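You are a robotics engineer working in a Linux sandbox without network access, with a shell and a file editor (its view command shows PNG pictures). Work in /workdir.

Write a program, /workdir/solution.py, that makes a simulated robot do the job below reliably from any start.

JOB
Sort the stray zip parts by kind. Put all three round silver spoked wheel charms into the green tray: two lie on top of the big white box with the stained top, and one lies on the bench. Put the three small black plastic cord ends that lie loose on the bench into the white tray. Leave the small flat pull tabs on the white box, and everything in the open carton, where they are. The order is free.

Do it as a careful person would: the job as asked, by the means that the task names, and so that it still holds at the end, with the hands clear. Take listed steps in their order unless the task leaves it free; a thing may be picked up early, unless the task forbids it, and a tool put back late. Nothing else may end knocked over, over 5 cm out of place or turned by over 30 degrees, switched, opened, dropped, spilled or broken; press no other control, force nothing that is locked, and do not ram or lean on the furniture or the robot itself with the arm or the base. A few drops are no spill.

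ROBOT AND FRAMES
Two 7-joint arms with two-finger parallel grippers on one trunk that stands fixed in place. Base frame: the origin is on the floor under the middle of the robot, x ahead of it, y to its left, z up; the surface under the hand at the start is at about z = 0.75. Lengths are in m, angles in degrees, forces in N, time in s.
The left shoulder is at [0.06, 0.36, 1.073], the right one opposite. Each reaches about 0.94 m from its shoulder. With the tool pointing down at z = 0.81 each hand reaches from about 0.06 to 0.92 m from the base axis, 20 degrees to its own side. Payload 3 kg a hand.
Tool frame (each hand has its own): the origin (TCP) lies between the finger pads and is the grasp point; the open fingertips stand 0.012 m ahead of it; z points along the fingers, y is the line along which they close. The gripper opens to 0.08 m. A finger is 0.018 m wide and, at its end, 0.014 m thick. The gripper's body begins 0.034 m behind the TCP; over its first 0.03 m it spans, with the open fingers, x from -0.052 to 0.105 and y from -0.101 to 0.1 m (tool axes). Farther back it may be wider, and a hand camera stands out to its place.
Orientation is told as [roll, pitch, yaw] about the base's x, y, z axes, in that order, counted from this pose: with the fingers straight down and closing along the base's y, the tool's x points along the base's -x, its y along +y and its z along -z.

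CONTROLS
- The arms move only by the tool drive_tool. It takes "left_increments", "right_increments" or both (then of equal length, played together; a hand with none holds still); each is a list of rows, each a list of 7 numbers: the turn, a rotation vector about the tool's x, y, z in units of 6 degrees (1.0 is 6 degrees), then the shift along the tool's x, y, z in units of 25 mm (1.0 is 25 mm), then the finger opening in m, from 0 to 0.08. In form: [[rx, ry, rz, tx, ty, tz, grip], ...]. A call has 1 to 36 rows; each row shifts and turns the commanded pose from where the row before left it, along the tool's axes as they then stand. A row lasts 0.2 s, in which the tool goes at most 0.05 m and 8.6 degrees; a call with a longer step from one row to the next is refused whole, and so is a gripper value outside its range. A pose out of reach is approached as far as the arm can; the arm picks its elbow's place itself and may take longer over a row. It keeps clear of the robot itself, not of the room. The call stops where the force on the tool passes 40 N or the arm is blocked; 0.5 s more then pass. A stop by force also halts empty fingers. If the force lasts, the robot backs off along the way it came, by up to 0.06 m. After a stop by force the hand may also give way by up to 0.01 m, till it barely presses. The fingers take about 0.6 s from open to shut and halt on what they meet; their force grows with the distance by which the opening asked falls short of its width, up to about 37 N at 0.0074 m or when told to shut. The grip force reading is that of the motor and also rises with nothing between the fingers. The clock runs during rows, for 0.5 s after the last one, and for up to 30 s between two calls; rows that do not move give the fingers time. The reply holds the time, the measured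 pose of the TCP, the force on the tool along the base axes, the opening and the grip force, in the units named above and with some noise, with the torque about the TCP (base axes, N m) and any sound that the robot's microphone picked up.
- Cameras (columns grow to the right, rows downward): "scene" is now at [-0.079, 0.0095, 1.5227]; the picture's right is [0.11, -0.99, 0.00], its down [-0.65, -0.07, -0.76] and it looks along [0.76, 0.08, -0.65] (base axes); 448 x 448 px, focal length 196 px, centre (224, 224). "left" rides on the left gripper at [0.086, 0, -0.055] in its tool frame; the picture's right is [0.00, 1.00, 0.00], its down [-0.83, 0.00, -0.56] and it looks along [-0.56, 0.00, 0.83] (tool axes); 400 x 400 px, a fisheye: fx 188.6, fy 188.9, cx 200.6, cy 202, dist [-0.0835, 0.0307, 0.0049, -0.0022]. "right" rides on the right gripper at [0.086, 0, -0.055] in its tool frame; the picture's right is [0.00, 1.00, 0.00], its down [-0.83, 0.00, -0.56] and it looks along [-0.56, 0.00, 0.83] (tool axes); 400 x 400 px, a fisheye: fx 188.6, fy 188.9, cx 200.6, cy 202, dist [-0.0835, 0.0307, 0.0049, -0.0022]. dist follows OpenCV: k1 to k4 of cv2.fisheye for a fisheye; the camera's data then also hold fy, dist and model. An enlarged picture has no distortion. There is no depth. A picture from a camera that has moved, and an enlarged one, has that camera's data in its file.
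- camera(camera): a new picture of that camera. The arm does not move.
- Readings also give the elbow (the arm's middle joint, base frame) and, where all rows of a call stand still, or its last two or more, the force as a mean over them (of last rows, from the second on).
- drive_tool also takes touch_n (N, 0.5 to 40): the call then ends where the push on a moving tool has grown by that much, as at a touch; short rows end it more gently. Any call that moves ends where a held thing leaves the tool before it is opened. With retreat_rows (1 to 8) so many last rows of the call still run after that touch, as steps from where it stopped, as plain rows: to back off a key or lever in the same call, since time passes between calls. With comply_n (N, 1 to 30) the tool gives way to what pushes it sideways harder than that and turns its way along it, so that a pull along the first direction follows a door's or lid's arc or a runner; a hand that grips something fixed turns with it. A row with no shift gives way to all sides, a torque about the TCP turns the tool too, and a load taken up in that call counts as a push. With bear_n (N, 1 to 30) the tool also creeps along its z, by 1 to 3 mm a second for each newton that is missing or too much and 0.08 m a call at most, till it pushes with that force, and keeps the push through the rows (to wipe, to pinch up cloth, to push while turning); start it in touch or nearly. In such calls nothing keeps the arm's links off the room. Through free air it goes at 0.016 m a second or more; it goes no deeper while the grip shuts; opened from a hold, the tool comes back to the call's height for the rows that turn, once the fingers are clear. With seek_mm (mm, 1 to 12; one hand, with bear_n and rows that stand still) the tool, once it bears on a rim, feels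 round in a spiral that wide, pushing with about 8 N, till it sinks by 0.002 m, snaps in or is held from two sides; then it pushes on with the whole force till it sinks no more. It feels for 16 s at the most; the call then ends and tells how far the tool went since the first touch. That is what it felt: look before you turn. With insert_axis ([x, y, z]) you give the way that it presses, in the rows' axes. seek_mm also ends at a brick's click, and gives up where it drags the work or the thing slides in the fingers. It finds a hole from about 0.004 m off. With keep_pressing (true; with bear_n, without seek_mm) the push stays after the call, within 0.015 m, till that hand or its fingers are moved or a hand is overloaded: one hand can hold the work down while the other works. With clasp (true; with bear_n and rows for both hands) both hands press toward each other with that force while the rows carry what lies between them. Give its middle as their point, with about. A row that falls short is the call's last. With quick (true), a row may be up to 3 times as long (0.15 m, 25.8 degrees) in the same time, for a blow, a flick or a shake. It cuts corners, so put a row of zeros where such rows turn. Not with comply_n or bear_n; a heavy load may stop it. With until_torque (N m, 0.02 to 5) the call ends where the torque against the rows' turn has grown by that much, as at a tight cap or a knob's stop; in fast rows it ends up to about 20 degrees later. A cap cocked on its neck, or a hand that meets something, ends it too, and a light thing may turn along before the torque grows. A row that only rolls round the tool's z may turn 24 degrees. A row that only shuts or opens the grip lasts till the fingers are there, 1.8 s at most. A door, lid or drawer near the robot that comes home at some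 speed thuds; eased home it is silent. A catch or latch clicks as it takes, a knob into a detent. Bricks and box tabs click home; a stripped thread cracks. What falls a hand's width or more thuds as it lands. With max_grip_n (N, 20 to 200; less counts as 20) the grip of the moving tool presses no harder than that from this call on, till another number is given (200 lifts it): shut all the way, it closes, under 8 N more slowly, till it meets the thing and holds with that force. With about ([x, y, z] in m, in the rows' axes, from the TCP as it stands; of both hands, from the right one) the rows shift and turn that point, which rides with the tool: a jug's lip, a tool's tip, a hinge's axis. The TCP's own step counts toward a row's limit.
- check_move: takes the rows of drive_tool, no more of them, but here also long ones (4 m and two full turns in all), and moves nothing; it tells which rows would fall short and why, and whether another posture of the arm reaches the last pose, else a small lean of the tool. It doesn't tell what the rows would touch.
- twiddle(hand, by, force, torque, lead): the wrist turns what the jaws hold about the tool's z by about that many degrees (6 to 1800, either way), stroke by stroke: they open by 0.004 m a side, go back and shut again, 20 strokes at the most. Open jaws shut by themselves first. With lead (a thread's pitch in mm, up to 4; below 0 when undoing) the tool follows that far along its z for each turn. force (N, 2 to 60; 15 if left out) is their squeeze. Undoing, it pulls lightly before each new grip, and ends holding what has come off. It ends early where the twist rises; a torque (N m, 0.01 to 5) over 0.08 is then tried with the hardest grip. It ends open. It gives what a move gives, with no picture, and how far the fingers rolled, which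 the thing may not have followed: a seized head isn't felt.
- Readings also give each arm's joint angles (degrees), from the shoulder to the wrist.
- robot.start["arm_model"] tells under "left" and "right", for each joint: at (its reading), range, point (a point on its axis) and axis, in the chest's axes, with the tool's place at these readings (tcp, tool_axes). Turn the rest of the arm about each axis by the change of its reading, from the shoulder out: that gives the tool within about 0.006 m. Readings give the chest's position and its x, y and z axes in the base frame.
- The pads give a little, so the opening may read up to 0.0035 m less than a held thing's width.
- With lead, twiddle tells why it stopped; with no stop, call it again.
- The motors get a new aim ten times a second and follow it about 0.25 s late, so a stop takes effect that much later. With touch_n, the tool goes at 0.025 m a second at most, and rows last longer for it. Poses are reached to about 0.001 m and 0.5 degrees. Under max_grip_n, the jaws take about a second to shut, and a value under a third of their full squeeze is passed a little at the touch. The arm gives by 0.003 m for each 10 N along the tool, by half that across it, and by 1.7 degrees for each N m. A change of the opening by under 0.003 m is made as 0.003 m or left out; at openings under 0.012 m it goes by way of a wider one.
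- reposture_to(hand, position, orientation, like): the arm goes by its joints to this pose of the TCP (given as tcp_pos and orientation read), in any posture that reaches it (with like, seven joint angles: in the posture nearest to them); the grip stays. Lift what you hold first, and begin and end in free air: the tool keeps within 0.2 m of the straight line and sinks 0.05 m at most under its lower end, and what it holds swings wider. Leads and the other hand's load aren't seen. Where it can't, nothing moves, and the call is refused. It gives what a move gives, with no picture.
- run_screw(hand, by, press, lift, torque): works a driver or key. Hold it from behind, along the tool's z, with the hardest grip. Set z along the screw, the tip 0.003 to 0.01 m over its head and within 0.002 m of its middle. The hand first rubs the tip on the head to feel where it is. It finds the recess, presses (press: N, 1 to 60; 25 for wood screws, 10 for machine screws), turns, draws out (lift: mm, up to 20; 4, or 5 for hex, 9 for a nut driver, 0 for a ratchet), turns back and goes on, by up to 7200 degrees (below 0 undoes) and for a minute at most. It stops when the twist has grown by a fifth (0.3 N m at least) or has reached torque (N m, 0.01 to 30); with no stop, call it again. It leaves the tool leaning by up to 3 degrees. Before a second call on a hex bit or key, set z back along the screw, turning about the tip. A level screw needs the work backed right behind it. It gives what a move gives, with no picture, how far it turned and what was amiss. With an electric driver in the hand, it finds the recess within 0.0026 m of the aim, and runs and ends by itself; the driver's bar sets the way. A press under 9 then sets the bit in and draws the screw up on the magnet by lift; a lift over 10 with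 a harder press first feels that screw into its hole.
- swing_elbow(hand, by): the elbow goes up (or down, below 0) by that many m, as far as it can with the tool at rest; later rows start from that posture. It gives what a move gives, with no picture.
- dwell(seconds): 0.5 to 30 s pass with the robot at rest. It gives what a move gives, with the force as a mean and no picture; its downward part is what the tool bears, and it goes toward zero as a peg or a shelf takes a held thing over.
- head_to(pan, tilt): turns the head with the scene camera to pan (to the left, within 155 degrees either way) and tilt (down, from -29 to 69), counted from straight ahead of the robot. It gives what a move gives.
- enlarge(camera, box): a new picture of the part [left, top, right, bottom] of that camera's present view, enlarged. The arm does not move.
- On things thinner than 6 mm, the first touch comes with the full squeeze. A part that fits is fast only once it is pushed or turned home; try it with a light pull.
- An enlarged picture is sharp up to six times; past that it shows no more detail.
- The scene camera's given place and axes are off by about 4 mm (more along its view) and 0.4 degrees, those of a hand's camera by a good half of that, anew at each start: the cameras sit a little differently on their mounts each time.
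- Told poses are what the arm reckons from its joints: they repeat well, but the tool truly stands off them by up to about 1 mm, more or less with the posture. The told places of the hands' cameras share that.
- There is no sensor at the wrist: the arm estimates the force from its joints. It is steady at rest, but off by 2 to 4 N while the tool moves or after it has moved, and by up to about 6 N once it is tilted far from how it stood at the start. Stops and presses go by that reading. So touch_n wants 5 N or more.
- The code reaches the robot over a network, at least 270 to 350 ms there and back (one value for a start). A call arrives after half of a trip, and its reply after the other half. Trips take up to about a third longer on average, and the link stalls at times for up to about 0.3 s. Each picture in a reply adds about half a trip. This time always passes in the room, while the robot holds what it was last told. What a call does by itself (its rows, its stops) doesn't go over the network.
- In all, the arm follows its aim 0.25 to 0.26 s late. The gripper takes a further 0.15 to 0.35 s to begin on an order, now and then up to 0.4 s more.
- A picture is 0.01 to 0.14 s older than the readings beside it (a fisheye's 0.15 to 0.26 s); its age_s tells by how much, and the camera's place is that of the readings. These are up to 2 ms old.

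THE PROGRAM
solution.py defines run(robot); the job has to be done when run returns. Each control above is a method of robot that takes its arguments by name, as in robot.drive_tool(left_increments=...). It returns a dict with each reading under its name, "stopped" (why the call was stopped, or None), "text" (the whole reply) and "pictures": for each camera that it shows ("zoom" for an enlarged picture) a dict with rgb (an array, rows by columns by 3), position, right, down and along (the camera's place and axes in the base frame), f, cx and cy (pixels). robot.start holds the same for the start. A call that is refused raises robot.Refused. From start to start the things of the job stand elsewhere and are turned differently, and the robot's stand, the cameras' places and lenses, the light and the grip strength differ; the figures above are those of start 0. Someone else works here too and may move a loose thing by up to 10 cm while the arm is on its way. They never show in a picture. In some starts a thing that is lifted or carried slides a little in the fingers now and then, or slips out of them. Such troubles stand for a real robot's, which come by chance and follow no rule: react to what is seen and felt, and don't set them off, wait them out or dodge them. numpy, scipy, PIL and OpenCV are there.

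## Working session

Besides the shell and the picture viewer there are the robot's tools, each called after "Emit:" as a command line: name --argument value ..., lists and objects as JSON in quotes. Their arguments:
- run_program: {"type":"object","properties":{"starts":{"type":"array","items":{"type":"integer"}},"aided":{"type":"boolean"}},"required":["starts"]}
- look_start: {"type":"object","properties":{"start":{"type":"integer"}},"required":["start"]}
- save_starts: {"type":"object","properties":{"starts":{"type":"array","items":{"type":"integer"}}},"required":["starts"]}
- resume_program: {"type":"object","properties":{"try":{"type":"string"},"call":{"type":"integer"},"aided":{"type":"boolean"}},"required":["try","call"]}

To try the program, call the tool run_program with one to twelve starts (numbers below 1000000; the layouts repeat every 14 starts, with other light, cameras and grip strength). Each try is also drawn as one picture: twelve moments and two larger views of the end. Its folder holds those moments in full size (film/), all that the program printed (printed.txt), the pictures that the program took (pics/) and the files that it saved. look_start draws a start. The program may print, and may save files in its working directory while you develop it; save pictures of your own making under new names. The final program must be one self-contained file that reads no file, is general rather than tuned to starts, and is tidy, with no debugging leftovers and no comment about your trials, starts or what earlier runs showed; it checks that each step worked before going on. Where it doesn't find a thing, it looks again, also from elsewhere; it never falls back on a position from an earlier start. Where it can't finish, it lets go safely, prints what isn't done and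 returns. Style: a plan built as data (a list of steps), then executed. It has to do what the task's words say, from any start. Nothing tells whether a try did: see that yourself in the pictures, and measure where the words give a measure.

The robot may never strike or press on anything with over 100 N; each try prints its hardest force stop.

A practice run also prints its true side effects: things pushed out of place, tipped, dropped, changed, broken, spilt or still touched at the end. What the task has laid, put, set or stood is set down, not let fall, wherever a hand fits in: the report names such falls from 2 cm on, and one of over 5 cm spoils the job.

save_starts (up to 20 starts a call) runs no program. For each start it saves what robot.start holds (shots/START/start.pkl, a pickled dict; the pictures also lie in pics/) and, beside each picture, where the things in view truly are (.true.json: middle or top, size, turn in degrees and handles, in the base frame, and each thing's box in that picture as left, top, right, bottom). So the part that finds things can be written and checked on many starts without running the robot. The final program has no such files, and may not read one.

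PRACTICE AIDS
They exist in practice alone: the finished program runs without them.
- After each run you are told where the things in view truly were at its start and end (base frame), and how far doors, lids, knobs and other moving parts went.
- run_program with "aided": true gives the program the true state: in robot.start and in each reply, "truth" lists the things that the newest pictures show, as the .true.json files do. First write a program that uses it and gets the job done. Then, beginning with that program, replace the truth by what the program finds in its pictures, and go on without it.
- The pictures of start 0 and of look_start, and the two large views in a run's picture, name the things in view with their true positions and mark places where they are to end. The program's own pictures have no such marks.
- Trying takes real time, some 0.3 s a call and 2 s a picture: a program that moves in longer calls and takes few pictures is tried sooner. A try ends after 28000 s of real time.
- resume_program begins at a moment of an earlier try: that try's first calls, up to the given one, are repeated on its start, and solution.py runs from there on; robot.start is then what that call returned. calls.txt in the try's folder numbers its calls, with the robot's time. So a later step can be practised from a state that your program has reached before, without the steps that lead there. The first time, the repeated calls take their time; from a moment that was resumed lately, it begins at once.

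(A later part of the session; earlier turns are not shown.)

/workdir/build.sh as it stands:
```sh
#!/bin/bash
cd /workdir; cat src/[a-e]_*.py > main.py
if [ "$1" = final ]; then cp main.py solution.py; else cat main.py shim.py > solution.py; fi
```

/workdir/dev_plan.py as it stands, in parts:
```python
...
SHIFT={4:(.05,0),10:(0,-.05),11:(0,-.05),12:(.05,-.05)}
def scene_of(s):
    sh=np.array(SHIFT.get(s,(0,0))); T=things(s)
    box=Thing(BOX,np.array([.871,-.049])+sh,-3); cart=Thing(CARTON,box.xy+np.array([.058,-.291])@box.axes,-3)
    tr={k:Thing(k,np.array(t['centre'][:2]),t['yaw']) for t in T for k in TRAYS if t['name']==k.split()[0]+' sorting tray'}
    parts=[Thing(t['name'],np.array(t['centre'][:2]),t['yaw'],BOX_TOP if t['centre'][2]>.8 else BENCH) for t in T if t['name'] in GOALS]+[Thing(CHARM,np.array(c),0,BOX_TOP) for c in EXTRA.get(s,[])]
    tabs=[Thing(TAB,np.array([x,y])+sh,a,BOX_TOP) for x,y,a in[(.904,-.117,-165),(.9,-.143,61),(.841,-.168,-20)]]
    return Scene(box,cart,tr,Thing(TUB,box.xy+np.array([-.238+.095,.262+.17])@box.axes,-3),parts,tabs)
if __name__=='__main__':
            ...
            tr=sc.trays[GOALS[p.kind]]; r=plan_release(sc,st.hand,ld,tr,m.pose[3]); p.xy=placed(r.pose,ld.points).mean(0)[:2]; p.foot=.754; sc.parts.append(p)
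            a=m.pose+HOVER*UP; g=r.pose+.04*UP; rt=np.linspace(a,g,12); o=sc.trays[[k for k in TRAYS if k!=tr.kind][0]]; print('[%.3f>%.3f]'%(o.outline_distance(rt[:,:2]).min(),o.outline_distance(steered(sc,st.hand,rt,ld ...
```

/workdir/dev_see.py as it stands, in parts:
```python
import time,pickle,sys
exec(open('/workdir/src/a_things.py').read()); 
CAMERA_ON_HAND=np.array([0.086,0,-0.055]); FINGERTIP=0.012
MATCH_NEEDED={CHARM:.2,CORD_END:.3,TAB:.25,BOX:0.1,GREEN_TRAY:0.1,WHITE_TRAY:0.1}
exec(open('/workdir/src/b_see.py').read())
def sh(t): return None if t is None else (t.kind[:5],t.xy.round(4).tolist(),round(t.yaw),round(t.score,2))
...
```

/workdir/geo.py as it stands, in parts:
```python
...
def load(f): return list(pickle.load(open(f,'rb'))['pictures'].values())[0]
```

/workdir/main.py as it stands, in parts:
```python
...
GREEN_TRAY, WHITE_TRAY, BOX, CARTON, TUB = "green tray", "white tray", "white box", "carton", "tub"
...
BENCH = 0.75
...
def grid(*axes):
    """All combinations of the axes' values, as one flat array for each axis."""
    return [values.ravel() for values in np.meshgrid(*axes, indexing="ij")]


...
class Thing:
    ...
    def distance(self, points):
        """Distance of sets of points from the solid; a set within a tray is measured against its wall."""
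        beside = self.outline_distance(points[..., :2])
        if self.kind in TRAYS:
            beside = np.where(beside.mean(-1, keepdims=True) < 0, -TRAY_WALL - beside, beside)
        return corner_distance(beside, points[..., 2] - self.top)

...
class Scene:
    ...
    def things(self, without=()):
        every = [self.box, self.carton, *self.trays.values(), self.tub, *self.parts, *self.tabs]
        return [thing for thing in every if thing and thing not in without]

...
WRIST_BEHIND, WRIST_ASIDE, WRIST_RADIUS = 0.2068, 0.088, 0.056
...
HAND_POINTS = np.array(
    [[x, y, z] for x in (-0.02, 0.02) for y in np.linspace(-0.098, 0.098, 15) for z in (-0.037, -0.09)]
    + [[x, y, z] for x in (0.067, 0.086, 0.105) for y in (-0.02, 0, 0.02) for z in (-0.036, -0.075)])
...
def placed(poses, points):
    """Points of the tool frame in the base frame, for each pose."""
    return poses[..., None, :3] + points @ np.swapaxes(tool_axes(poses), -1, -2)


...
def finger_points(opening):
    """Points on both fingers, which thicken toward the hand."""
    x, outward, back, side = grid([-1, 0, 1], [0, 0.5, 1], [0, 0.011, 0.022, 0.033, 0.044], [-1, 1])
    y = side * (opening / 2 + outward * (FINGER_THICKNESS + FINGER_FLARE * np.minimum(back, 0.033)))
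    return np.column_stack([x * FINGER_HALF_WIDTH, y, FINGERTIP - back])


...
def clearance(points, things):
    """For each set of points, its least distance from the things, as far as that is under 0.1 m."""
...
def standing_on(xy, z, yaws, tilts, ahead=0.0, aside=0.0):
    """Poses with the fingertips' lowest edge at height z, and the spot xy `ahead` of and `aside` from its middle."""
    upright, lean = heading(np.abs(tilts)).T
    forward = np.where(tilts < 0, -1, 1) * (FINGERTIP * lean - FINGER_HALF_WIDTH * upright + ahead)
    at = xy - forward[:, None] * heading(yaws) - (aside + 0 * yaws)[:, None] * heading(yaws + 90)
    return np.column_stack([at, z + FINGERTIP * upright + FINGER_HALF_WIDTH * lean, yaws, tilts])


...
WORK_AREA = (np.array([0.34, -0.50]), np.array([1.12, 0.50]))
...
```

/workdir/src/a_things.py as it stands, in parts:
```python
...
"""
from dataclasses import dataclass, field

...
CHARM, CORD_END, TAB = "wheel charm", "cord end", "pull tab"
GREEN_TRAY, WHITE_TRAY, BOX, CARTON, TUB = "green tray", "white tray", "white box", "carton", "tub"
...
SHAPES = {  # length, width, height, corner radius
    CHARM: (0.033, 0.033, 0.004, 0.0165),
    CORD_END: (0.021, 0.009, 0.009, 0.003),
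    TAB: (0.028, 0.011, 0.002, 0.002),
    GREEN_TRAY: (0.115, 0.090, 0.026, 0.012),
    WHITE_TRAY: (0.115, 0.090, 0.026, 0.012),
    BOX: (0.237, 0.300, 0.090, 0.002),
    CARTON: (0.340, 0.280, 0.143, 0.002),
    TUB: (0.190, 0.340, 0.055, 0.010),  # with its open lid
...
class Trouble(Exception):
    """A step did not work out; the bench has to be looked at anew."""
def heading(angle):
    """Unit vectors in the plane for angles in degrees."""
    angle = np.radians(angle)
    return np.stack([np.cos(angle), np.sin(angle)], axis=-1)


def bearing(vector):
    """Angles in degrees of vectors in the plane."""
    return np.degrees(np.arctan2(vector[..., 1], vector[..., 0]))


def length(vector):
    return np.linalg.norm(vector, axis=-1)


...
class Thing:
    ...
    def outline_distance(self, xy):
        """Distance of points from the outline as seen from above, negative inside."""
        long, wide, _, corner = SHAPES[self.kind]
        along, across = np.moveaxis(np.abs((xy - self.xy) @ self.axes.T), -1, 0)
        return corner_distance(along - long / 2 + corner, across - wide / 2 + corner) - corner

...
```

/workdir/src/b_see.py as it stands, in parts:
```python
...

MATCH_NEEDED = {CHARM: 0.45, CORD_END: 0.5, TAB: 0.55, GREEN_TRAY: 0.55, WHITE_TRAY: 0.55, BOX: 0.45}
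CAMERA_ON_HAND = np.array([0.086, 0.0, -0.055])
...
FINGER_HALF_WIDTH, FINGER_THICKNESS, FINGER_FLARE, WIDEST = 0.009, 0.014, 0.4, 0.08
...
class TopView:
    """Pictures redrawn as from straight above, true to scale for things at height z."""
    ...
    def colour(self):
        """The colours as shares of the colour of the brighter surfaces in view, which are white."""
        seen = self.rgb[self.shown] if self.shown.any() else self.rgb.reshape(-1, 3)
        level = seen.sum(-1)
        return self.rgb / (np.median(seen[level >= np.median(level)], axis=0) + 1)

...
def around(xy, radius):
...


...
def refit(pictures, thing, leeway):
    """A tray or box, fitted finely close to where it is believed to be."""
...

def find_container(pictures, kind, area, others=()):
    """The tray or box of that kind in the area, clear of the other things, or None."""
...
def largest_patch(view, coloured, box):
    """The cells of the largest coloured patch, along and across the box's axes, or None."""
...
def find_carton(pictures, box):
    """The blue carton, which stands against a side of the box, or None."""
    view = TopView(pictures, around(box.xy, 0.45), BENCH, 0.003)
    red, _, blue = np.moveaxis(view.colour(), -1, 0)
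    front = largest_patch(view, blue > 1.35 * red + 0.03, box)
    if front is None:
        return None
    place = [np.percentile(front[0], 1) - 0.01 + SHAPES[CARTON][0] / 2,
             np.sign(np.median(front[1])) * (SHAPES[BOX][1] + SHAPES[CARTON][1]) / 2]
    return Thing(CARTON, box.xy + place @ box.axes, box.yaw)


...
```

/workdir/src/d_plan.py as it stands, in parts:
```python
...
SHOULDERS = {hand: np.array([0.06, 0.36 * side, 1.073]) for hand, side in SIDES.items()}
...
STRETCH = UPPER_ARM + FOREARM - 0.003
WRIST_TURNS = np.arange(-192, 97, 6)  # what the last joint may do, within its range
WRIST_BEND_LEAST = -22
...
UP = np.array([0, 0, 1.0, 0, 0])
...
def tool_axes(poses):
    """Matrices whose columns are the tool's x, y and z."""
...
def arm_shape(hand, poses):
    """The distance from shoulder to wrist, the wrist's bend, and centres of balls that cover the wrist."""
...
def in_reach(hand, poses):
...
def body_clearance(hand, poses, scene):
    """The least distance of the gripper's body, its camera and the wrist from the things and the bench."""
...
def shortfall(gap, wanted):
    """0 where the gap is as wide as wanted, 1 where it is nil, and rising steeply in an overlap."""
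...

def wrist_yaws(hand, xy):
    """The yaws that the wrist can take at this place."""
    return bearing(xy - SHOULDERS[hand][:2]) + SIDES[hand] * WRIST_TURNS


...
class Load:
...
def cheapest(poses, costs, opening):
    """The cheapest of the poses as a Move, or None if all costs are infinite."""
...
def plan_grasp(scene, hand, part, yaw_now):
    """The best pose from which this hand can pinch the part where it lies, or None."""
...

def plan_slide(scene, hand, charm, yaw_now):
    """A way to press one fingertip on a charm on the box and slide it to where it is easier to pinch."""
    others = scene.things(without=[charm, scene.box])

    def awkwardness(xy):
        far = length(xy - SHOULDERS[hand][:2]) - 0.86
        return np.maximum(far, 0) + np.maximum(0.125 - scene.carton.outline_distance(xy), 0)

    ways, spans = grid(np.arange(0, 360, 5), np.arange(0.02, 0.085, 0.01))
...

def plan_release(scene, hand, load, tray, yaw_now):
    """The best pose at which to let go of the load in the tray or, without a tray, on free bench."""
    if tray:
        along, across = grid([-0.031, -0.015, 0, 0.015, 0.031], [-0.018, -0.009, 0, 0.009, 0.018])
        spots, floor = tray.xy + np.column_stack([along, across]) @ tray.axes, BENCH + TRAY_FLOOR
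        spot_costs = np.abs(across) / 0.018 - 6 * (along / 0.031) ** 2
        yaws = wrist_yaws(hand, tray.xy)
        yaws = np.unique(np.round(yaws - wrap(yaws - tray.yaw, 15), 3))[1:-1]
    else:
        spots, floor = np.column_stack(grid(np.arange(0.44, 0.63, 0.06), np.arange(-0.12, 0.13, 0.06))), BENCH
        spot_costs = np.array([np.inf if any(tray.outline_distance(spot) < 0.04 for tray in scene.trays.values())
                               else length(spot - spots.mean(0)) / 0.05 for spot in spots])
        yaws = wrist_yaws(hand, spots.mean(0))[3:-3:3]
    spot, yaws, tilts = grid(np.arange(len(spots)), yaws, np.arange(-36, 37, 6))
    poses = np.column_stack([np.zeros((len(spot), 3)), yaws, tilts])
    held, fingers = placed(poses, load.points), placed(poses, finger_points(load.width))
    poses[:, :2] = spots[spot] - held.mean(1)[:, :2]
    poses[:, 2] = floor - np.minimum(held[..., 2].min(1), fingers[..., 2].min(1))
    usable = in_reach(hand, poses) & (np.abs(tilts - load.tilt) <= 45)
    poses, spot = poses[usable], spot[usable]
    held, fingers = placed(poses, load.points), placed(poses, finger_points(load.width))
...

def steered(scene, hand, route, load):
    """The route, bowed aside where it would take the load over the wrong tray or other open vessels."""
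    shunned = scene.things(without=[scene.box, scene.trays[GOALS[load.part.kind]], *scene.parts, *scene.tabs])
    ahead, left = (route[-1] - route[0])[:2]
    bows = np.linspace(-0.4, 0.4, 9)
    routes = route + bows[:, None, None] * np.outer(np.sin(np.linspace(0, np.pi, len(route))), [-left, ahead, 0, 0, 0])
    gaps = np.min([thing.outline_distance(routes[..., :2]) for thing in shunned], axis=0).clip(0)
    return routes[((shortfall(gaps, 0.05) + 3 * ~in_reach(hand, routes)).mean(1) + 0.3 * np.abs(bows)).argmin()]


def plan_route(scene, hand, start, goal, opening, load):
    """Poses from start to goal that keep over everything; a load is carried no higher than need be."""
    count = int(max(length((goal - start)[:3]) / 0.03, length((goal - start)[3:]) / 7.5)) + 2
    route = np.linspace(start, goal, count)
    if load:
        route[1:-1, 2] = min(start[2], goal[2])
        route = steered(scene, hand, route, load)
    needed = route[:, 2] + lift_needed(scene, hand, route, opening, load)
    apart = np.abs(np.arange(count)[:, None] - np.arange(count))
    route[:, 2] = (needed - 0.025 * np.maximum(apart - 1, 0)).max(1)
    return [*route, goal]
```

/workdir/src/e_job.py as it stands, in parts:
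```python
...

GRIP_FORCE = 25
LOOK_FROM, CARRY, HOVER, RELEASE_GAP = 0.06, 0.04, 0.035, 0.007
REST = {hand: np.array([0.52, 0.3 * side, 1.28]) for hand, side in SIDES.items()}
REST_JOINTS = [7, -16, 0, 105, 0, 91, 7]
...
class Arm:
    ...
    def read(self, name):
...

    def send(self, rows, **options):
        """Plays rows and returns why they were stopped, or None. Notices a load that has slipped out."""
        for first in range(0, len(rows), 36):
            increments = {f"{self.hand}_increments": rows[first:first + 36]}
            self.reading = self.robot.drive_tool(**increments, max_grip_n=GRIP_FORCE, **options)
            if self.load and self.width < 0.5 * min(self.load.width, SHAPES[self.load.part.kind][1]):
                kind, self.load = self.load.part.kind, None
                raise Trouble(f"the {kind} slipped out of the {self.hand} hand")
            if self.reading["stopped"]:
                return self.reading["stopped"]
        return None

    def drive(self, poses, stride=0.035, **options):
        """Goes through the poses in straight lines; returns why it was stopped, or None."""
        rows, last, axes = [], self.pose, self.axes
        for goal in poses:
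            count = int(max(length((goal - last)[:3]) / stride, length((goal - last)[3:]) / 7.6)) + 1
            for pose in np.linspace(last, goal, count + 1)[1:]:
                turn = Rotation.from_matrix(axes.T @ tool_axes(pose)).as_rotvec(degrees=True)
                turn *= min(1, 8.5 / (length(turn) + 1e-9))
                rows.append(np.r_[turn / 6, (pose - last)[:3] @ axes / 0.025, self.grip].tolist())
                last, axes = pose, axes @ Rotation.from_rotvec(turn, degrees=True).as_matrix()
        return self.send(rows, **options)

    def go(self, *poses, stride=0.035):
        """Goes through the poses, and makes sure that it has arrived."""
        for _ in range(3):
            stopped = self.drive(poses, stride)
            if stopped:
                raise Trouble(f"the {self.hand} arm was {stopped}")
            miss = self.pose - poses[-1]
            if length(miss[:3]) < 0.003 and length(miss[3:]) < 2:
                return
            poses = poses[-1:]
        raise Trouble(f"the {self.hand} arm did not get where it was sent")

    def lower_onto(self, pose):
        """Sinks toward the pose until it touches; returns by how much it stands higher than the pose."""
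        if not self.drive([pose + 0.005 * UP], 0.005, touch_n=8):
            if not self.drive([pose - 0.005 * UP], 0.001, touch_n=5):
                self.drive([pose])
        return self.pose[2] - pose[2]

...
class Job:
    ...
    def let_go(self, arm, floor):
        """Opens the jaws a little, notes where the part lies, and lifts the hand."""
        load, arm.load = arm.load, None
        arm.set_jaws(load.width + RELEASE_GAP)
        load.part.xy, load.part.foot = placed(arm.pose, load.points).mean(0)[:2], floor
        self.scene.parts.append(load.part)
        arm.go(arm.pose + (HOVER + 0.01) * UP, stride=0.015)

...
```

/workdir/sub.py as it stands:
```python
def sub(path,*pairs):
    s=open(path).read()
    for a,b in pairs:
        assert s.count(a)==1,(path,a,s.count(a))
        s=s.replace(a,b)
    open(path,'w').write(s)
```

View /workdir/pics/v.png

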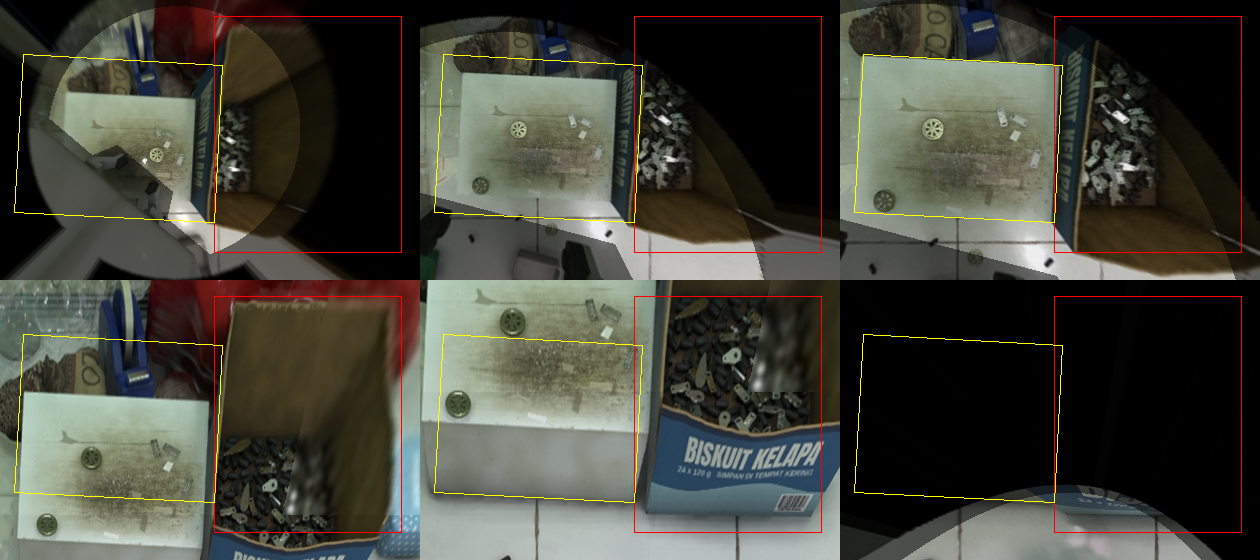

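```bash
cd /workdir && cat > t13.py <<'E'
from t8 import *
from dev_plan import SHIFT
def one(d):
    L=pickle.load(open(d,'rb')); P=L[0]['pictures']; s=int(d.split('start')[1].split('/')[0])
    box=find_container(P,BOX,WORK_AREA); tb=np.array([.871,-.049])+SHIFT.get(s%14,(0,0)); out=[]
    v=TopView(P,around(box.xy,.45),BENCH,.003); r,_,b=np.moveaxis(v.colour(),-1,0)
    for th in(1.35,1.2): out.append(np.percentile(largest_patch(v,b>th*r+.03,box)[0],1))
    v=TopView(P,around(box.xy,.45),.893,.003); r,_,b=np.moveaxis(v.colour(),-1,0)
    f=largest_patch(v,b>1.35*r+.03,box)[0]; out+=list(np.percentile(f,[90,97]))
    h=refit(L[1]['pictures'],box,.055)
    return s,np.round(out,3),((box.xy-tb)*1000).round(),round(box.score,2),((h.xy-tb)*1000).round(),round(h.score,2),h.yaw
if __name__=='__main__':
    with Pool(2) as p: R=p.map(one,[d for d in sorted(glob.glob('runs/01[0-9]_*/log.pkl'))])
    for r in R: print(*r)
    A=np.array([r[1] for r in R]); print(A.min(0),np.median(A,0),A.max(0))
E
export OMP_NUM_THREADS=1; python t13.py
```

```text
12 [-0.09  -0.126 -0.185 -0.174] [ 5. -0.] 0.81 [-1. -0.] 0.55 -3.0
6 [-0.091 -0.124 -0.175 -0.168] [3. 5.] 0.85 [-1. -3.] 0.54 -2.5
1 [-0.09  -0.123 -0.175 -0.166] [-13.  -2.] 0.85 [-1. -2.] 0.54 -3.0
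10 [-0.093 -0.125 -0.178 -0.169] [8. 2.] 0.83 [-0.  2.] 0.59 -2.5
11 [-0.094 -0.127 -0.18  -0.171] [ 5. 13.] 0.79 [ 1. -1.] 0.57 -3.0
13 [-0.093 -0.127 -0.178 -0.171] [18.  3.] 0.74 [4. 1.] 0.57 -3.0
2 [-0.089 -0.123  0.165  0.176] [-2.  1.] 0.86 [-0. -1.] 0.55 -3.0
3 [-0.09  -0.122 -0.174 -0.166] [-7. -7.] 0.87 [3. 1.] 0.57 -3.0
4 [-0.087 -0.124 -0.178 -0.169] [-3. -2.] 0.88 [ 1. -0.] 0.55 -2.5
5 [-0.094 -0.128 -0.178 -0.169] [11. -7.] 0.72 [ 3. -1.] 0.53 -3.0
7 [-0.088 -0.121 -0.173 -0.164] [-12.   3.] 0.86 [-0. -3.] 0.54 -3.5
8 [-0.097 -0.133 -0.183 -0.175] [32. -7.] 0.61 [ 4. -1.] 0.6 -2.5
9 [-0.09  -0.124 -0.175 -0.167] [3. 7.] 0.85 [1. 1.] 0.55 -2.5
29 [-0.091 -0.125 -0.175 -0.166] [ 5. -0.] 0.81 [1. 2.] 0.54 -3.0
30 [-0.089 -0.122 -0.175 -0.166] [-5. -3.] 0.88 [3. 1.] 0.56 -3.0
31 [-0.094 -0.127 -0.178 -0.171] [ 3. -2.] 0.81 [1. 2.] 0.54 -3.0
32 [-0.087 -0.122 -0.176 -0.167] [-0. 18.] 0.87 [ 2. -0.] 0.64 -2.5
33 [-0.091 -0.125 -0.175 -0.168] [-0.  8.] 0.85 [ 4. -0.] 0.54 -3.0
34 [-0.089 -0.122 -0.174 -0.165] [-7. -2.] 0.87 [-3.  6.] 0.5 -3.0
35 [-0.091 -0.125 -0.176 -0.168] [-2.  5.] 0.86 [-0.  3.] 0.55 -3.0
36 [-0.093 -0.126 -0.178 -0.171] [7. 8.] 0.85 [-1. -0.] 0.49 -3.0
38 [-0.089 -0.123 -0.173 -0.164] [-12.   2.] 0.87 [-2.  2.] 0.59 -2.5
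39 [-0.091 -0.124 -0.175 -0.167] [-2. -2.] 0.88 [-0. -0.] 0.59 -2.5
40 [-0.088 -0.125 -0.179 -0.172] [-0.  7.] 0.86 [-4.  5.] 0.52 -3.5
41 [-0.091 -0.124 -0.176 -0.168] [-7. 12.] 0.87 [-1.  2.] 0.57 -3.0
[-0.097 -0.133 -0.185 -0.175] [-0.091 -0.124 -0.176 -0.168] [-0.087 -0.121  0.165  0.176]
```

```bash
cd /workdir && python - <<'E'
from sub import sub
sub('src/a_things.py',("CARTON: (0.340, 0.280, 0.143, 0.002),","CARTON: (0.360, 0.280, 0.143, 0.002),"))
sub('src/b_see.py',("BOX: 0.45}","BOX: 0.4}"),
('''    """The blue carton, which stands against a side of the box, or None."""
    view = TopView(pictures, around(box.xy, 0.45), BENCH, 0.003)
''','''    """The blue carton against a side of the box, placed by the top of its front, which leans out; or None."""
    view = TopView(pictures, (box.xy - [0.4, 0.45], box.xy + [-0.05, 0.45]), BENCH + SHAPES[CARTON][2], 0.003)
'''),
("np.percentile(front[0], 1) - 0.01 + SHAPES","np.percentile(front[0], 97) + SHAPES"))
sub('src/d_plan.py',
('''def steered(scene, hand, route, load):''','''def steered(scene, route, load):'''),
("((shortfall(gaps, 0.05) + 3 * ~in_reach(hand, routes)).mean(1) +","(shortfall(gaps, 0.05).mean(1) +"),
('''        route = steered(scene, hand, route, load)
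''','''        route = steered(scene, route, load)
    beyond = np.maximum(arm_shape(hand, route[1:-1])[0] - STRETCH + 0.015, 0)
    route[1:-1, :2] += beyond[:, None] * heading(bearing(SHOULDERS[hand][:2] - route[1:-1, :2]))
'''),
('"""Poses from start to goal that keep over everything; a load is carried no higher than need be."""','"""Poses from start to goal that keep in reach and over everything; a load is carried no higher than need be."""'))
s=open('src/e_job.py').read()
a=s.index('    def send('); b=s.index('    def lower_onto')
s=s[:a]+'''    def send(self, rows, **options):
        """Plays rows and returns why they were stopped, or None. Notices a load that has slipped out."""
        increments = {f"{self.hand}_increments": rows}
        self.reading = self.robot.drive_tool(**increments, max_grip_n=GRIP_FORCE, **options)
        if self.load and self.width < 0.5 * min(self.load.width, SHAPES[self.load.part.kind][1]):
            kind, self.load = self.load.part.kind, None
            raise Trouble(f"the {kind} slipped out of the {self.hand} hand")
        return self.reading["stopped"]

    def rows_through(self, track):
        """The rows that lead from the present pose through poses that lie close together."""
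        rows, last, axes = [], self.pose, self.axes
        for pose in track:
            turn = Rotation.from_matrix(axes.T @ tool_axes(pose)).as_rotvec(degrees=True)
            turn *= min(1, 8.5 / (length(turn) + 1e-9))
            rows.append(np.r_[turn / 6, (pose - last)[:3] @ axes / 0.025, self.grip].tolist())
            last, axes = pose, axes @ Rotation.from_rotvec(turn, degrees=True).as_matrix()
        return rows

    def drive(self, poses, stride=0.035, **options):
        """Goes through the poses in straight lines; returns why it was stopped, or None."""
        track = [self.pose]
        for goal in poses:
            step = goal - track[-1]
            count = int(max(length(step[:3]) / stride, length(step[3:]) / 7.6)) + 1
            track.extend(np.linspace(track[-1], goal, count + 1)[1:])
        for first in range(1, len(track), MOST_ROWS):
            leg = track[first:first + MOST_ROWS]
            stopped = self.send(self.rows_through(leg), **options)
            if stopped or length((self.pose - leg[-1])[:3]) > 0.012:
                return stopped or "stopped short of where it was sent"
        return None

    def go(self, *poses, stride=0.035):
        """Goes through the poses, and makes sure that it has arrived."""
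        for _ in range(3):
            stopped = self.drive(poses, stride)
            if stopped:
                raise Trouble(f"the {self.hand} arm was {stopped}")
            miss = self.pose - poses[-1]
            if length(miss[:3]) < 0.003 and length(miss[3:]) < 2:
                return
            poses = poses[-1:]
        raise Trouble(f"the {self.hand} arm did not get where it was sent")

'''+s[b:]
open('src/e_job.py','w').write(s)
sub('src/e_job.py',("GRIP_FORCE = 25\n","GRIP_FORCE, MOST_ROWS = 25, 36\n"),("0.035, 0.007\n","0.035, 0.005\n"),
('''        """Opens the jaws a little, notes where the part lies, and lifts the hand."""
        load, arm.load = arm.load, None
''','''        """Eases off, opens the jaws a little, notes where the part lies, and lifts the hand."""
        load, arm.load = arm.load, None
        arm.drive([arm.pose + 0.002 * UP])
'''))
sub('dev_plan.py',("[.058,-.291]","[.012,-.290]"),("steered(sc,st.hand,rt,ld)","steered(sc,rt,ld)"),("-.238+.095,.262+.17","-.228+.095,.264+.17"))
E
./build.sh; cat > t14.py <<'E'
from dev_plan import *
from multiprocessing import Pool
def one(i):
    rng=np.random.default_rng(i); sc=scene_of(6); p=[p for p in sc.parts if p.xy[0]>.93][0]
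    e=rng.normal(0,.003,2); p.xy=p.xy+e
    for t in sc.tabs: t.xy=t.xy+e+rng.normal(0,.001,2)
    d=rng.normal(0,.003,2); sc.box.xy=sc.box.xy+d; sc.carton.xy=sc.carton.xy+d
    out=[]
    for k in range(5):
        if plan_grasp(sc,'right',p,180): return out+['ok']
        m=plan_slide(sc,'right',p,180)
        if not m: return out+['FAIL',(e*1000).round(),(d*1000).round()]
        out.append((m.pose[3:].round().tolist(),m.shift.round(3).tolist(),round(float(body_clearance('right',m.pose,sc)),3))); p.xy=p.xy+m.shift
    return out+['LONG']
if __name__=='__main__':
    with Pool(2) as p:
        for r in p.map(one,range(24)): print(len(r),r[0],r[-1] if r[-1]is 'ok' else r[-3:] if 'FAIL' in [x for x in r if isinstance(x,str)] else r[-1])
E
export OMP_NUM_THREADS=1; time python t14.py 2>/dev/null
```

```text
4 ([187.0, -46.0], [-0.005, 0.019], 0.006) ok
3 FAIL ['FAIL', array([1., 2.]), array([1., 1.])]
3 FAIL ['FAIL', array([ 1., -2.]), array([ 1., -2.])]
3 FAIL ['FAIL', array([ 6., -8.]), array([-3., 10.])]
4 ([181.0, -50.0], [-0.005, 0.019], 0.004) ok
3 FAIL ['FAIL', array([-2., -4.]), array([2., 5.])]
3 FAIL ['FAIL', array([3., 5.]), array([1., 2.])]
4 ([188.0, -44.0], [-0.007, 0.019], 0.005) ok
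3 FAIL ['FAIL', array([-5., -4.]), array([3., 4.])]
3 ([188.0, -46.0], [-0.013, 0.048], 0.005) ok
4 ([181.0, -46.0], [-0.008, 0.018], 0.004) ok
3 ([206.0, -40.0], [-0.009, 0.049], 0.004) ok
3 FAIL ['FAIL', array([-0.,  3.]), array([-0.,  3.])]
3 FAIL ['FAIL', array([ 5., -9.]), array([-2.,  2.])]
3 FAIL ['FAIL', array([ 2., -3.]), array([ 3., -3.])]
3 FAIL ['FAIL', array([-4., -3.]), array([-2.,  6.])]
4 ([182.0, -50.0], [-0.007, 0.019], 0.007) ok
3 FAIL ['FAIL', array([3., 1.]), array([-1., -0.])]
3 FAIL ['FAIL', array([-1., -3.]), array([5., 9.])]
4 ([182.0, -50.0], [-0.007, 0.019], 0.005) ok
4 ([182.0, -50.0], [-0.007, 0.019], 0.005) ['FAIL', array([-1.,  4.]), array([-3.,  3.])]
3 FAIL ['FAIL', array([1., 5.]), array([-1.,  3.])]
3 ([181.0, -50.0], [-0.013, 0.048], 0.004) ok
3 FAIL ['FAIL', array([2., 1.]), array([2., 2.])]
real	0m32.769s
user	0m58.498s
sys	0m4.197s
```

```bash
cd /workdir && cat > t15.py <<'E'
from dev_plan import *
sc=scene_of(6); p=[p for p in sc.parts if p.xy[0]>.93][0]; print(p.xy)
others=sc.things(without=[p,sc.box])
for lead in ([0,0],[-.006,.006],[0,.008],[0,.012],[-.006,.012],[-.01,.008],[0,.016]):
  for top in(50,60):
    yaws,tilts,f=grid(bearing(p.xy-SHOULDERS['right'][:2])+np.arange(-96,193,2),np.r_[-top:-9:1,10:top+1:1],[-1,1])
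    P=standing_on(p.xy+lead,p.top,yaws,tilts,aside=f*(WIDEST+FINGER_THICKNESS)/2); P=P[in_reach('right',P)]
    b=body_clearance('right',P,sc); t=clearance(placed(P,finger_points(WIDEST)),others); b[t<.001]=-1
    i=b.argmax(); pts=placed(P[i],HAND_POINTS)
    print(lead,top,P[i,3:].round(),b[i].round(4),'n>4mm',(b>.004).sum(),'carton',sc.carton.distance(pts).min().round(4),'box',sc.box.distance(pts).min().round(4),'wrist',(clearance(arm_shape('right',P[i])[2],[sc.box,sc.carton])-WRIST_RADIUS).round(4),'stretch',arm_shape('right',P[i])[0].round(4),STRETCH)
E
python t15.py
```

```text
[ 0.946 -0.148]
[0, 0] 50 [187. -48.] -0.003 n>4mm 0 carton -0.003 box 0.0286 wrist -0.0006 stretch 0.7164 0.7164
[0, 0] 60 [187. -48.] -0.003 n>4mm 0 carton -0.003 box 0.0286 wrist -0.0006 stretch 0.7164 0.7164
[-0.006, 0.006] 50 [183. -49.] 0.0051 n>4mm 1 carton 0.0051 box 0.0278 wrist 0.0052 stretch 0.7156 0.7164
[-0.006, 0.006] 60 [183. -49.] 0.0051 n>4mm 1 carton 0.0051 box 0.0278 wrist 0.0052 stretch 0.7156 0.7164
[0, 0.008] 50 [197. -42.] 0.0009 n>4mm 0 carton 0.0009 box 0.0331 wrist 0.0041 stretch 0.7161 0.7164
[0, 0.008] 60 [197. -42.] 0.0009 n>4mm 0 carton 0.0009 box 0.0331 wrist 0.0041 stretch 0.7161 0.7164
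[0, 0.012] 50 [201. -41.] 0.0038 n>4mm 0 carton 0.0039 box 0.0338 wrist 0.0038 stretch 0.7156 0.7164
[0, 0.012] 60 [201. -41.] 0.0038 n>4mm 0 carton 0.0039 box 0.0338 wrist 0.0038 stretch 0.7156 0.7164
[-0.006, 0.012] 50 [189. -44.] 0.0079 n>4mm 24 carton 0.0079 box 0.0316 wrist 0.0093 stretch 0.7163 0.7164
[-0.006, 0.012] 60 [189. -44.] 0.0079 n>4mm 24 carton 0.0079 box 0.0316 wrist 0.0093 stretch 0.7163 0.7164
[-0.01, 0.008] 50 [179. -50.] 0.0097 n>4mm 21 carton 0.0097 box 0.0271 wrist 0.0103 stretch 0.7158 0.7164
[-0.01, 0.008] 60 [179. -50.] 0.0097 n>4mm 24 carton 0.0097 box 0.0271 wrist 0.0103 stretch 0.7158 0.7164
[0, 0.016] 50 [205. -40.] 0.0046 n>4mm 1 carton 0.0072 box 0.0345 wrist 0.0046 stretch 0.7155 0.7164
[0, 0.016] 60 [205. -40.] 0.0046 n>4mm 1 carton 0.0072 box 0.0345 wrist 0.0046 stretch 0.7155 0.7164
```

```bash
cd /workdir && python - <<'E'
from sub import sub
s=open('src/d_plan.py').read()
a=s.index('def plan_slide'); b=s.index('def plan_release')
s=s[:a]+'''def awkwardness(scene, hand, xy):
    """How far spots on the box lie out toward the end of the hand's reach, and in toward the carton."""
    far = length(xy - SHOULDERS[hand][:2]) - 0.86
    return np.maximum(far, 0) + np.maximum(0.125 - scene.carton.outline_distance(xy), 0)


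def useful_shifts(scene, hand, charm):
    """Shifts that keep a charm on the box and make it easier to pinch, and what each of them gains."""
    ways, spans = grid(np.arange(0, 360, 5), np.arange(0.02, 0.085, 0.01))
    shifts = spans[:, None] * heading(ways)
    tracks = charm.xy + shifts[:, None] * np.linspace(0, 1, 13)[1:, None]
    gaps = np.min([thing.outline_distance(tracks).min(1) for thing in scene.things(without=[charm, scene.box])], 0)
    gains = (awkwardness(scene, hand, charm.xy) - awkwardness(scene, hand, tracks[:, -1]) - 0.1 * spans
             - 0.04 * shortfall(gaps - SHAPES[CHARM][0] / 2, 0.008))
    useful = (gains > 0.004) & (scene.box.outline_distance(tracks[:, -1]) < -0.018)
    return shifts[useful], gains[useful]


def plan_slide(scene, hand, charm, yaw_now):
    """A way to press one fingertip on a charm on the box and slide it to where it is easier to pinch, or None."""
    def crowding(poses):
        body = body_clearance(hand, poses, scene)
        tips = clearance(placed(poses, finger_points(WIDEST)), scene.things(without=[charm, scene.box]))
        return np.where(in_reach(hand, poses) & (body > 0.004) & (tips > 0.001), 15 * shortfall(body, 0.025), np.inf)

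    sides = heading(np.arange(0, 360, 10))
    easy_side = sides[awkwardness(scene, hand, charm.xy + 0.01 * sides).argmin()]
    yaws, tilts, fingers, leads = grid(wrist_yaws(hand, charm.xy, 3), np.r_[-52:-9, 10:41], [-1, 1], [0.006, 0.013])
    starts = standing_on(charm.xy + leads[:, None] * easy_side, charm.top, yaws, tilts,
                         aside=fingers * (WIDEST + FINGER_THICKNESS) / 2)
    costs = np.abs(tilts) / 8 + np.abs(yaws - yaw_now) / 200 + leads / 0.005
    starts, costs = starts[in_reach(hand, starts)], costs[in_reach(hand, starts)]
    costs += crowding(starts)
    shifts, gains = useful_shifts(scene, hand, charm)
    start, shift = (index.astype(int) for index in grid(costs.argsort()[:80:2], np.arange(len(shifts))))
    tracks = starts[start, None] + np.pad(shifts[shift], ((0, 0), (0, 3)))[:, None] * np.array([[0.5], [1]])
    costs = costs[start] + crowding(tracks).max(1) / 2 - gains[shift] / 0.005
    move = cheapest(starts[start], costs, WIDEST)
    return move and replace(move, shift=shifts[shift[costs.argmin()]])


'''+s[b:]
open('src/d_plan.py','w').write(s)
sub('src/d_plan.py',("WRIST_TURNS = np.arange(-192, 97, 6)  #","WRIST_TURNS = (-192, 97)  #"),
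("def wrist_yaws(hand, xy):","def wrist_yaws(hand, xy, step=6):"),("SIDES[hand] * WRIST_TURNS","SIDES[hand] * np.arange(*WRIST_TURNS, step)"),
("wrist_yaws(hand, spots.mean(0))[3:-3:3]","wrist_yaws(hand, spots.mean(0), 18)[1:-1]"))
sub('src/a_things.py',("import dataclass, field","import dataclass, field, replace"))
E
./build.sh; export OMP_NUM_THREADS=1; time python t14.py 2>&1 | tail -24;  python dev_plan.py 4 6 | sed 's/  */ /g'
```

```text
4 ([181.0, -48.0], [-0.007, 0.019], 0.012) ok
3 ([182.0, -49.0], [-0.007, 0.019], 0.01) ok
2 ([181.0, -48.0], [-0.024, 0.066], 0.009) ok
3 FAIL ['FAIL', array([ 6., -8.]), array([-3., 10.])]
4 ([178.0, -49.0], [-0.007, 0.019], 0.01) ['FAIL', array([-2., -1.]), array([-5.,  1.])]
3 ([175.0, -52.0], [-0.007, 0.019], 0.004) ok
2 ([191.0, -43.0], [-0.024, 0.066], 0.007) ok
3 ([182.0, -48.0], [-0.007, 0.019], 0.011) ok
2 ([175.0, -51.0], [-0.027, 0.075], 0.005) ok
2 ([191.0, -43.0], [-0.018, 0.068], 0.007) ok
2 ([184.0, -48.0], [-0.021, 0.077], 0.006) ok
4 ([188.0, -43.0], [-0.007, 0.019], 0.015) ['FAIL', array([0., 4.]), array([ 2., -6.])]
4 ([182.0, -48.0], [-0.007, 0.019], 0.009) ok
3 FAIL ['FAIL', array([ 5., -9.]), array([-2.,  2.])]
2 ([181.0, -49.0], [-0.024, 0.066], 0.008) ok
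3 ([175.0, -52.0], [-0.005, 0.019], 0.004) ok
4 ([179.0, -50.0], [-0.007, 0.019], 0.015) ['FAIL', array([-2.,  2.]), array([-4., -2.])]
2 ([187.0, -46.0], [-0.027, 0.075], 0.006) ok
3 FAIL ['FAIL', array([-1., -3.]), array([5., 9.])]
4 ([182.0, -47.0], [-0.007, 0.019], 0.01) ok
4 ([182.0, -47.0], [-0.007, 0.019], 0.009) ['FAIL', array([-1.,  4.]), array([-3.,  3.])]
4 ([185.0, -46.0], [-0.011, 0.016], 0.009) ['FAIL', array([1., 5.]), array([-1.,  3.])]
2 ([184.0, -47.0], [-0.021, 0.077], 0.005) ok
2 ([184.0, -48.0], [-0.027, 0.075], 0.005) ok
== 4 12.1 s 6 parts 6
 l whee [ 0.703 -0.082] [1. 0.] 0.049 0.2 -> [0.035>0.035] [ 0.031 -0. ] [-71. 0.] -2.6
 l whee [0.867 0.007] [-6. 28.] 0.049 4.0 -> [0.196>0.196] [-0.031 -0. ] [-71. 6.] -3.8
 slide [ 0.905 -0.127] [36. 19.] [-0.04 0.057] -7.8 0.018
 r whee [ 0.865 -0.07 ] [ 2. 18.] 0.049 2.3 -> [0.146>0.146] [-0. -0.018] [19. 18.] 2.6
 r cord [0.59 0.077] [82. 0.] 0.027 0.4 -> [0.080>0.080] [-0.031 -0. ] [75. 0.] -5.9
 r cord [0.611 0.003] [63. 0.] 0.027 0.5 -> [0.157>0.157] [0.031 0. ] [75. 0.] -5.9
 r cord [0.627 0.042] [23. 0.] 0.027 0.1 -> [0.125>0.125] [ 0. -0.018] [15. 0.] 1.2
== 6 8.2 s 6 parts 6
 l whee [0.632 0.088] [-1. 0.] 0.049 0.0 -> [0.254>0.254] [-0.031 -0. ] [-19. 0.] -3.2
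 r whee [ 0.779 -0.104] [-64. 0.] 0.049 0.3 -> [0.174>0.174] [ 0.031 -0. ] [-19. 0.] -2.9
 slide [ 0.946 -0.148] [178. -51.] [-0.007 0.019] 12.8 0.01
 slide [ 0.939 -0.129] [207. -35.] [-0.016 0.058] 7.6 0.019
 r whee [ 0.924 -0.071] [180. -46.] 0.049 8.7 -> [0.258>0.258] [-0. -0.] [206. -30.] 3.6
 r cord [ 0.52 -0.013] [55. 0.] 0.027 0.3 -> [0.157>0.157] [-0.031 0. ] [57. 0.] -6.0
 r cord [0.533 0.103] [80. 0.] 0.027 0.6 -> [0.040>0.040] [ 0.031 -0. ] [27. 0.] -5.5
 r cord [0.559 0.068] [71. 0.] 0.027 0.4 -> [0.077>0.077] [-0. 0.018] [117. 0.] 1.5
real	0m20.936s
user	0m34.399s
sys	0m4.073s
```

```bash
cd /workdir && cat > t15.py <<'E'
from dev_plan import *
for i in (4,11,20):
    rng=np.random.default_rng(i); sc=scene_of(6); p=[p for p in sc.parts if p.xy[0]>.93][0]
    e=rng.normal(0,.003,2); p.xy=p.xy+e
    for t in sc.tabs: t.xy=t.xy+e+rng.normal(0,.001,2)
    d=rng.normal(0,.003,2); sc.box.xy=sc.box.xy+d; sc.carton.xy=sc.carton.xy+d
    p.xy=p.xy+plan_slide(sc,'right',p,180).shift
    sh,g=useful_shifts(sc,'right',p); print(p.xy,len(sh),sorted(set(bearing(sh).round())),g.max())
    others=sc.things(without=[p,sc.box])
    for lead in ([0,0],[-.0046,.0039],[-.01,.008],[0,.008],[0,.013]):
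        yaws,tilts,f=grid(wrist_yaws('right',p.xy,3),np.r_[-52:-9,10:41],[-1,1])
        P=standing_on(p.xy+lead,p.top,yaws,tilts,aside=f*(WIDEST+FINGER_THICKNESS)/2); P=P[in_reach('right',P)]
        b=body_clearance('right',P,sc); t=clearance(placed(P,finger_points(WIDEST)),others)
        print('  ',lead,(b>.004).sum(),((b>.004)&(t>.001)).sum(),b.max().round(3))
E
python t15.py
```

```text
[ 0.93720422 -0.1297303 ] 27 [np.float64(65.0), np.float64(70.0), np.float64(75.0), np.float64(80.0), np.float64(85.0), np.float64(90.0), np.float64(95.0)] 0.014747492838763416
   [0, 0] 32 32 0.013
   [-0.0046, 0.0039] 57 57 0.018
   [-0.01, 0.008] 88 84 0.025
   [0, 0.008] 18 18 0.017
   [0, 0.013] 12 12 0.016
[ 0.93926218 -0.1251269 ] 14 [np.float64(70.0), np.float64(75.0), np.float64(80.0), np.float64(85.0), np.float64(90.0), np.float64(95.0)] 0.0109391102217337
   [0, 0] 13 13 0.015
   [-0.0046, 0.0039] 37 37 0.023
   [-0.01, 0.008] 80 80 0.028
   [0, 0.008] 9 9 0.012
   [0, 0.013] 9 9 0.008
[ 0.93808059 -0.12559512] 27 [np.float64(65.0), np.float64(70.0), np.float64(75.0), np.float64(80.0), np.float64(85.0), np.float64(90.0), np.float64(95.0)] 0.01592183718815604
   [0, 0] 20 20 0.012
   [-0.0046, 0.0039] 44 44 0.017
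   [-0.01, 0.008] 73 70 0.022
   [0, 0.008] 12 12 0.015
   [0, 0.013] 6 6 0.012
```

```bash
cd /workdir && python - <<'E'
from sub import sub
sub('src/d_plan.py',("0.04 * shortfall(gaps - SHAPES[CHARM][0] / 2, 0.008)","0.02 * shortfall(gaps - SHAPES[CHARM][0] / 2, 0.005)"),
('''    start, shift = (index.astype(int) for index in grid(costs.argsort()[:80:2], np.arange(len(shifts))))
''','''    ranks = np.unique(np.geomspace(1, max(np.isfinite(costs).sum(), 1), 50).astype(int))  # mostly the cheaper ones
    start, shift = grid(costs.argsort()[ranks - 1], np.arange(len(shifts)))
'''),
('''    starts, costs = starts[in_reach(hand, starts)], costs[in_reach(hand, starts)]
    costs += crowding(starts)
''','''    usable = in_reach(hand, starts)
    if not usable.any():
        return None
    starts, costs = starts[usable], costs[usable] + crowding(starts[usable])
'''))
sub('t14.py',("print(len(r),r[0],","print(len(r),*[x for x in r if isinstance(x,tuple)],"))
E
./build.sh; export OMP_NUM_THREADS=1; time python t14.py 2>&1 | tail -24 | sed 's/, /,/g'
```

```text
3 ([193.0,-42.0],[-0.018,0.068],0.006) ([210.0,-35.0],[-0.059,0.01],0.026) ok
2 ([185.0,-47.0],[-0.027,0.075],0.008) ok
2 ([181.0,-49.0],[-0.027,0.075],0.009) ok
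3 ['FAIL',array([ 6.,-8.]),array([-3.,10.])]
4 ([178.0,-49.0],[-0.008,0.018],0.01) ([204.0,-36.0],[0.003,0.02],0.017) ([208.0,-35.0],[-0.046,0.066],0.023) ok
3 ([175.0,-52.0],[-0.021,0.056],0.004) ([209.0,-31.0],[-0.066,0.046],0.037) ok
2 ([191.0,-43.0],[-0.024,0.066],0.007) ok
2 ([182.0,-49.0],[-0.027,0.075],0.011) ok
2 ([175.0,-51.0],[-0.027,0.075],0.005) ok
2 ([179.0,-50.0],[-0.024,0.066],0.014) ok
2 ([175.0,-52.0],[-0.024,0.066],0.012) ok
3 ([206.0,-36.0],[-0.018,0.068],0.01) ([210.0,-35.0],[-0.06,0.005],0.027) ok
4 ([182.0,-48.0],[-0.013,0.015],0.009) ['FAIL',array([-0., 3.]),array([-0., 3.])]
3 ['FAIL',array([ 5.,-9.]),array([-2., 2.])]
2 ([181.0,-49.0],[-0.024,0.066],0.008) ok
2 ([175.0,-52.0],[-0.027,0.075],0.004) ok
4 ([179.0,-50.0],[-0.011,0.016],0.015) ['FAIL',array([-2., 2.]),array([-4.,-2.])]
2 ([187.0,-45.0],[-0.027,0.075],0.006) ok
3 ['FAIL',array([-1.,-3.]),array([5.,9.])]
2 ([182.0,-49.0],[-0.027,0.075],0.01) ok
4 ([182.0,-47.0],[-0.01,0.017],0.009) ([204.0,-40.0],[0.005,0.03],0.007) ([209.0,-38.0],[-0.066,0.046],0.013) ok
2 ([185.0,-47.0],[-0.024,0.066],0.009) ok
2 ([175.0,-52.0],[-0.027,0.075],0.012) ok
2 ([184.0,-47.0],[-0.027,0.075],0.005) ok
real	0m15.430s
user	0m24.245s
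sys	0m5.655s
```

```bash
cd /workdir && python - <<'E'
from sub import sub
sub('src/d_plan.py',
('''np.linspace(0, 1, 13)[1:, None]
    gaps = np.min([thing.outline_distance(tracks).min(1) for thing in scene.things(without=[charm, scene.box])], 0)
''','''np.linspace(0, 1, 13)[:, None]
    gaps = np.min([thing.outline_distance(tracks) for thing in scene.things(without=[charm, scene.box])], axis=0)
    grazing = shortfall(gaps - SHAPES[CHARM][0] / 2, 0.005)
'''),
("- 0.02 * shortfall(gaps - SHAPES[CHARM][0] / 2, 0.005))","- 0.015 * (grazing.max(1) - grazing[:, 0]))"))
sub('t14.py',("range(24)","range(60)"),("print(len(r),*","'ok' in r[-1:] and len(r)<4 or print(len(r),*"))
E
./build.sh; export OMP_NUM_THREADS=1; time python t14.py 2>&1 | tail -24 | sed 's/, /,/g'
```

```text
/workdir/t14.py:17: SyntaxWarning: "is" with 'str' literal. Did you mean "=="?
  for r in p.map(one,range(60)): 'ok' in r[-1:] and len(r)<4 or print(len(r),*[x for x in r if isinstance(x,tuple)],r[-1] if r[-1]is 'ok' else r[-3:] if 'FAIL' in [x for x in r if isinstance(x,str)] else r[-1])
Traceback (most recent call last):
  File "/workdir/t14.py",line 17,in <module>
    for r in p.map(one,range(60)): 'ok' in r[-1:] and len(r)<4 or print(len(r),*[x for x in r if isinstance(x,tuple)],r[-1] if r[-1]is 'ok' else r[-3:] if 'FAIL' in [x for x in r if isinstance(x,str)] else r[-1])
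                                   ^^^^^^^^^^^^^^
ValueError: The truth value of an array with more than one element is ambiguous. Use a.any() or a.all()
real	0m23.889s
user	0m43.122s
sys	0m3.145s
```

```bash
cd /workdir && sed -i '$d' t14.py && cat >> t14.py <<'E'
        for r in p.map(one,range(60)):
            if len(r)>3 or str(r[-1])!='ok': print(*r)
E
export OMP_NUM_THREADS=1; time python t14.py 2>&1 | tail -24 | sed 's/, /,/g'
```

```text
FAIL [ 6. -8.] [-3. 10.]
FAIL [ 5. -9.] [-2.  2.]
FAIL [-1. -3.] [5. 9.]
FAIL [ 1. -0.] [7. 6.]
FAIL [-6. -9.] [4. 3.]
([178.0,-50.0],[-0.008,0.018],0.009) ([206.0,-37.0],[-0.004,0.05],0.015) ([210.0,-35.0],[-0.068,0.018],0.027) ok
FAIL [ 3. -1.] [2. 4.]
FAIL [4. 0.] [0. 4.]
FAIL [ 3. -9.] [2. 6.]
([179.0,-49.0],[-0.01,0.017],0.011) ([201.0,-39.0],[-0.004,0.05],0.013) ([210.0,-36.0],[-0.059,0.01],0.022) ok
([179.0,-49.0],[-0.015,0.013],0.014) FAIL [-3.  5.] [6. 1.]
real	0m26.300s
user	0m47.136s
sys	0m3.514s
```

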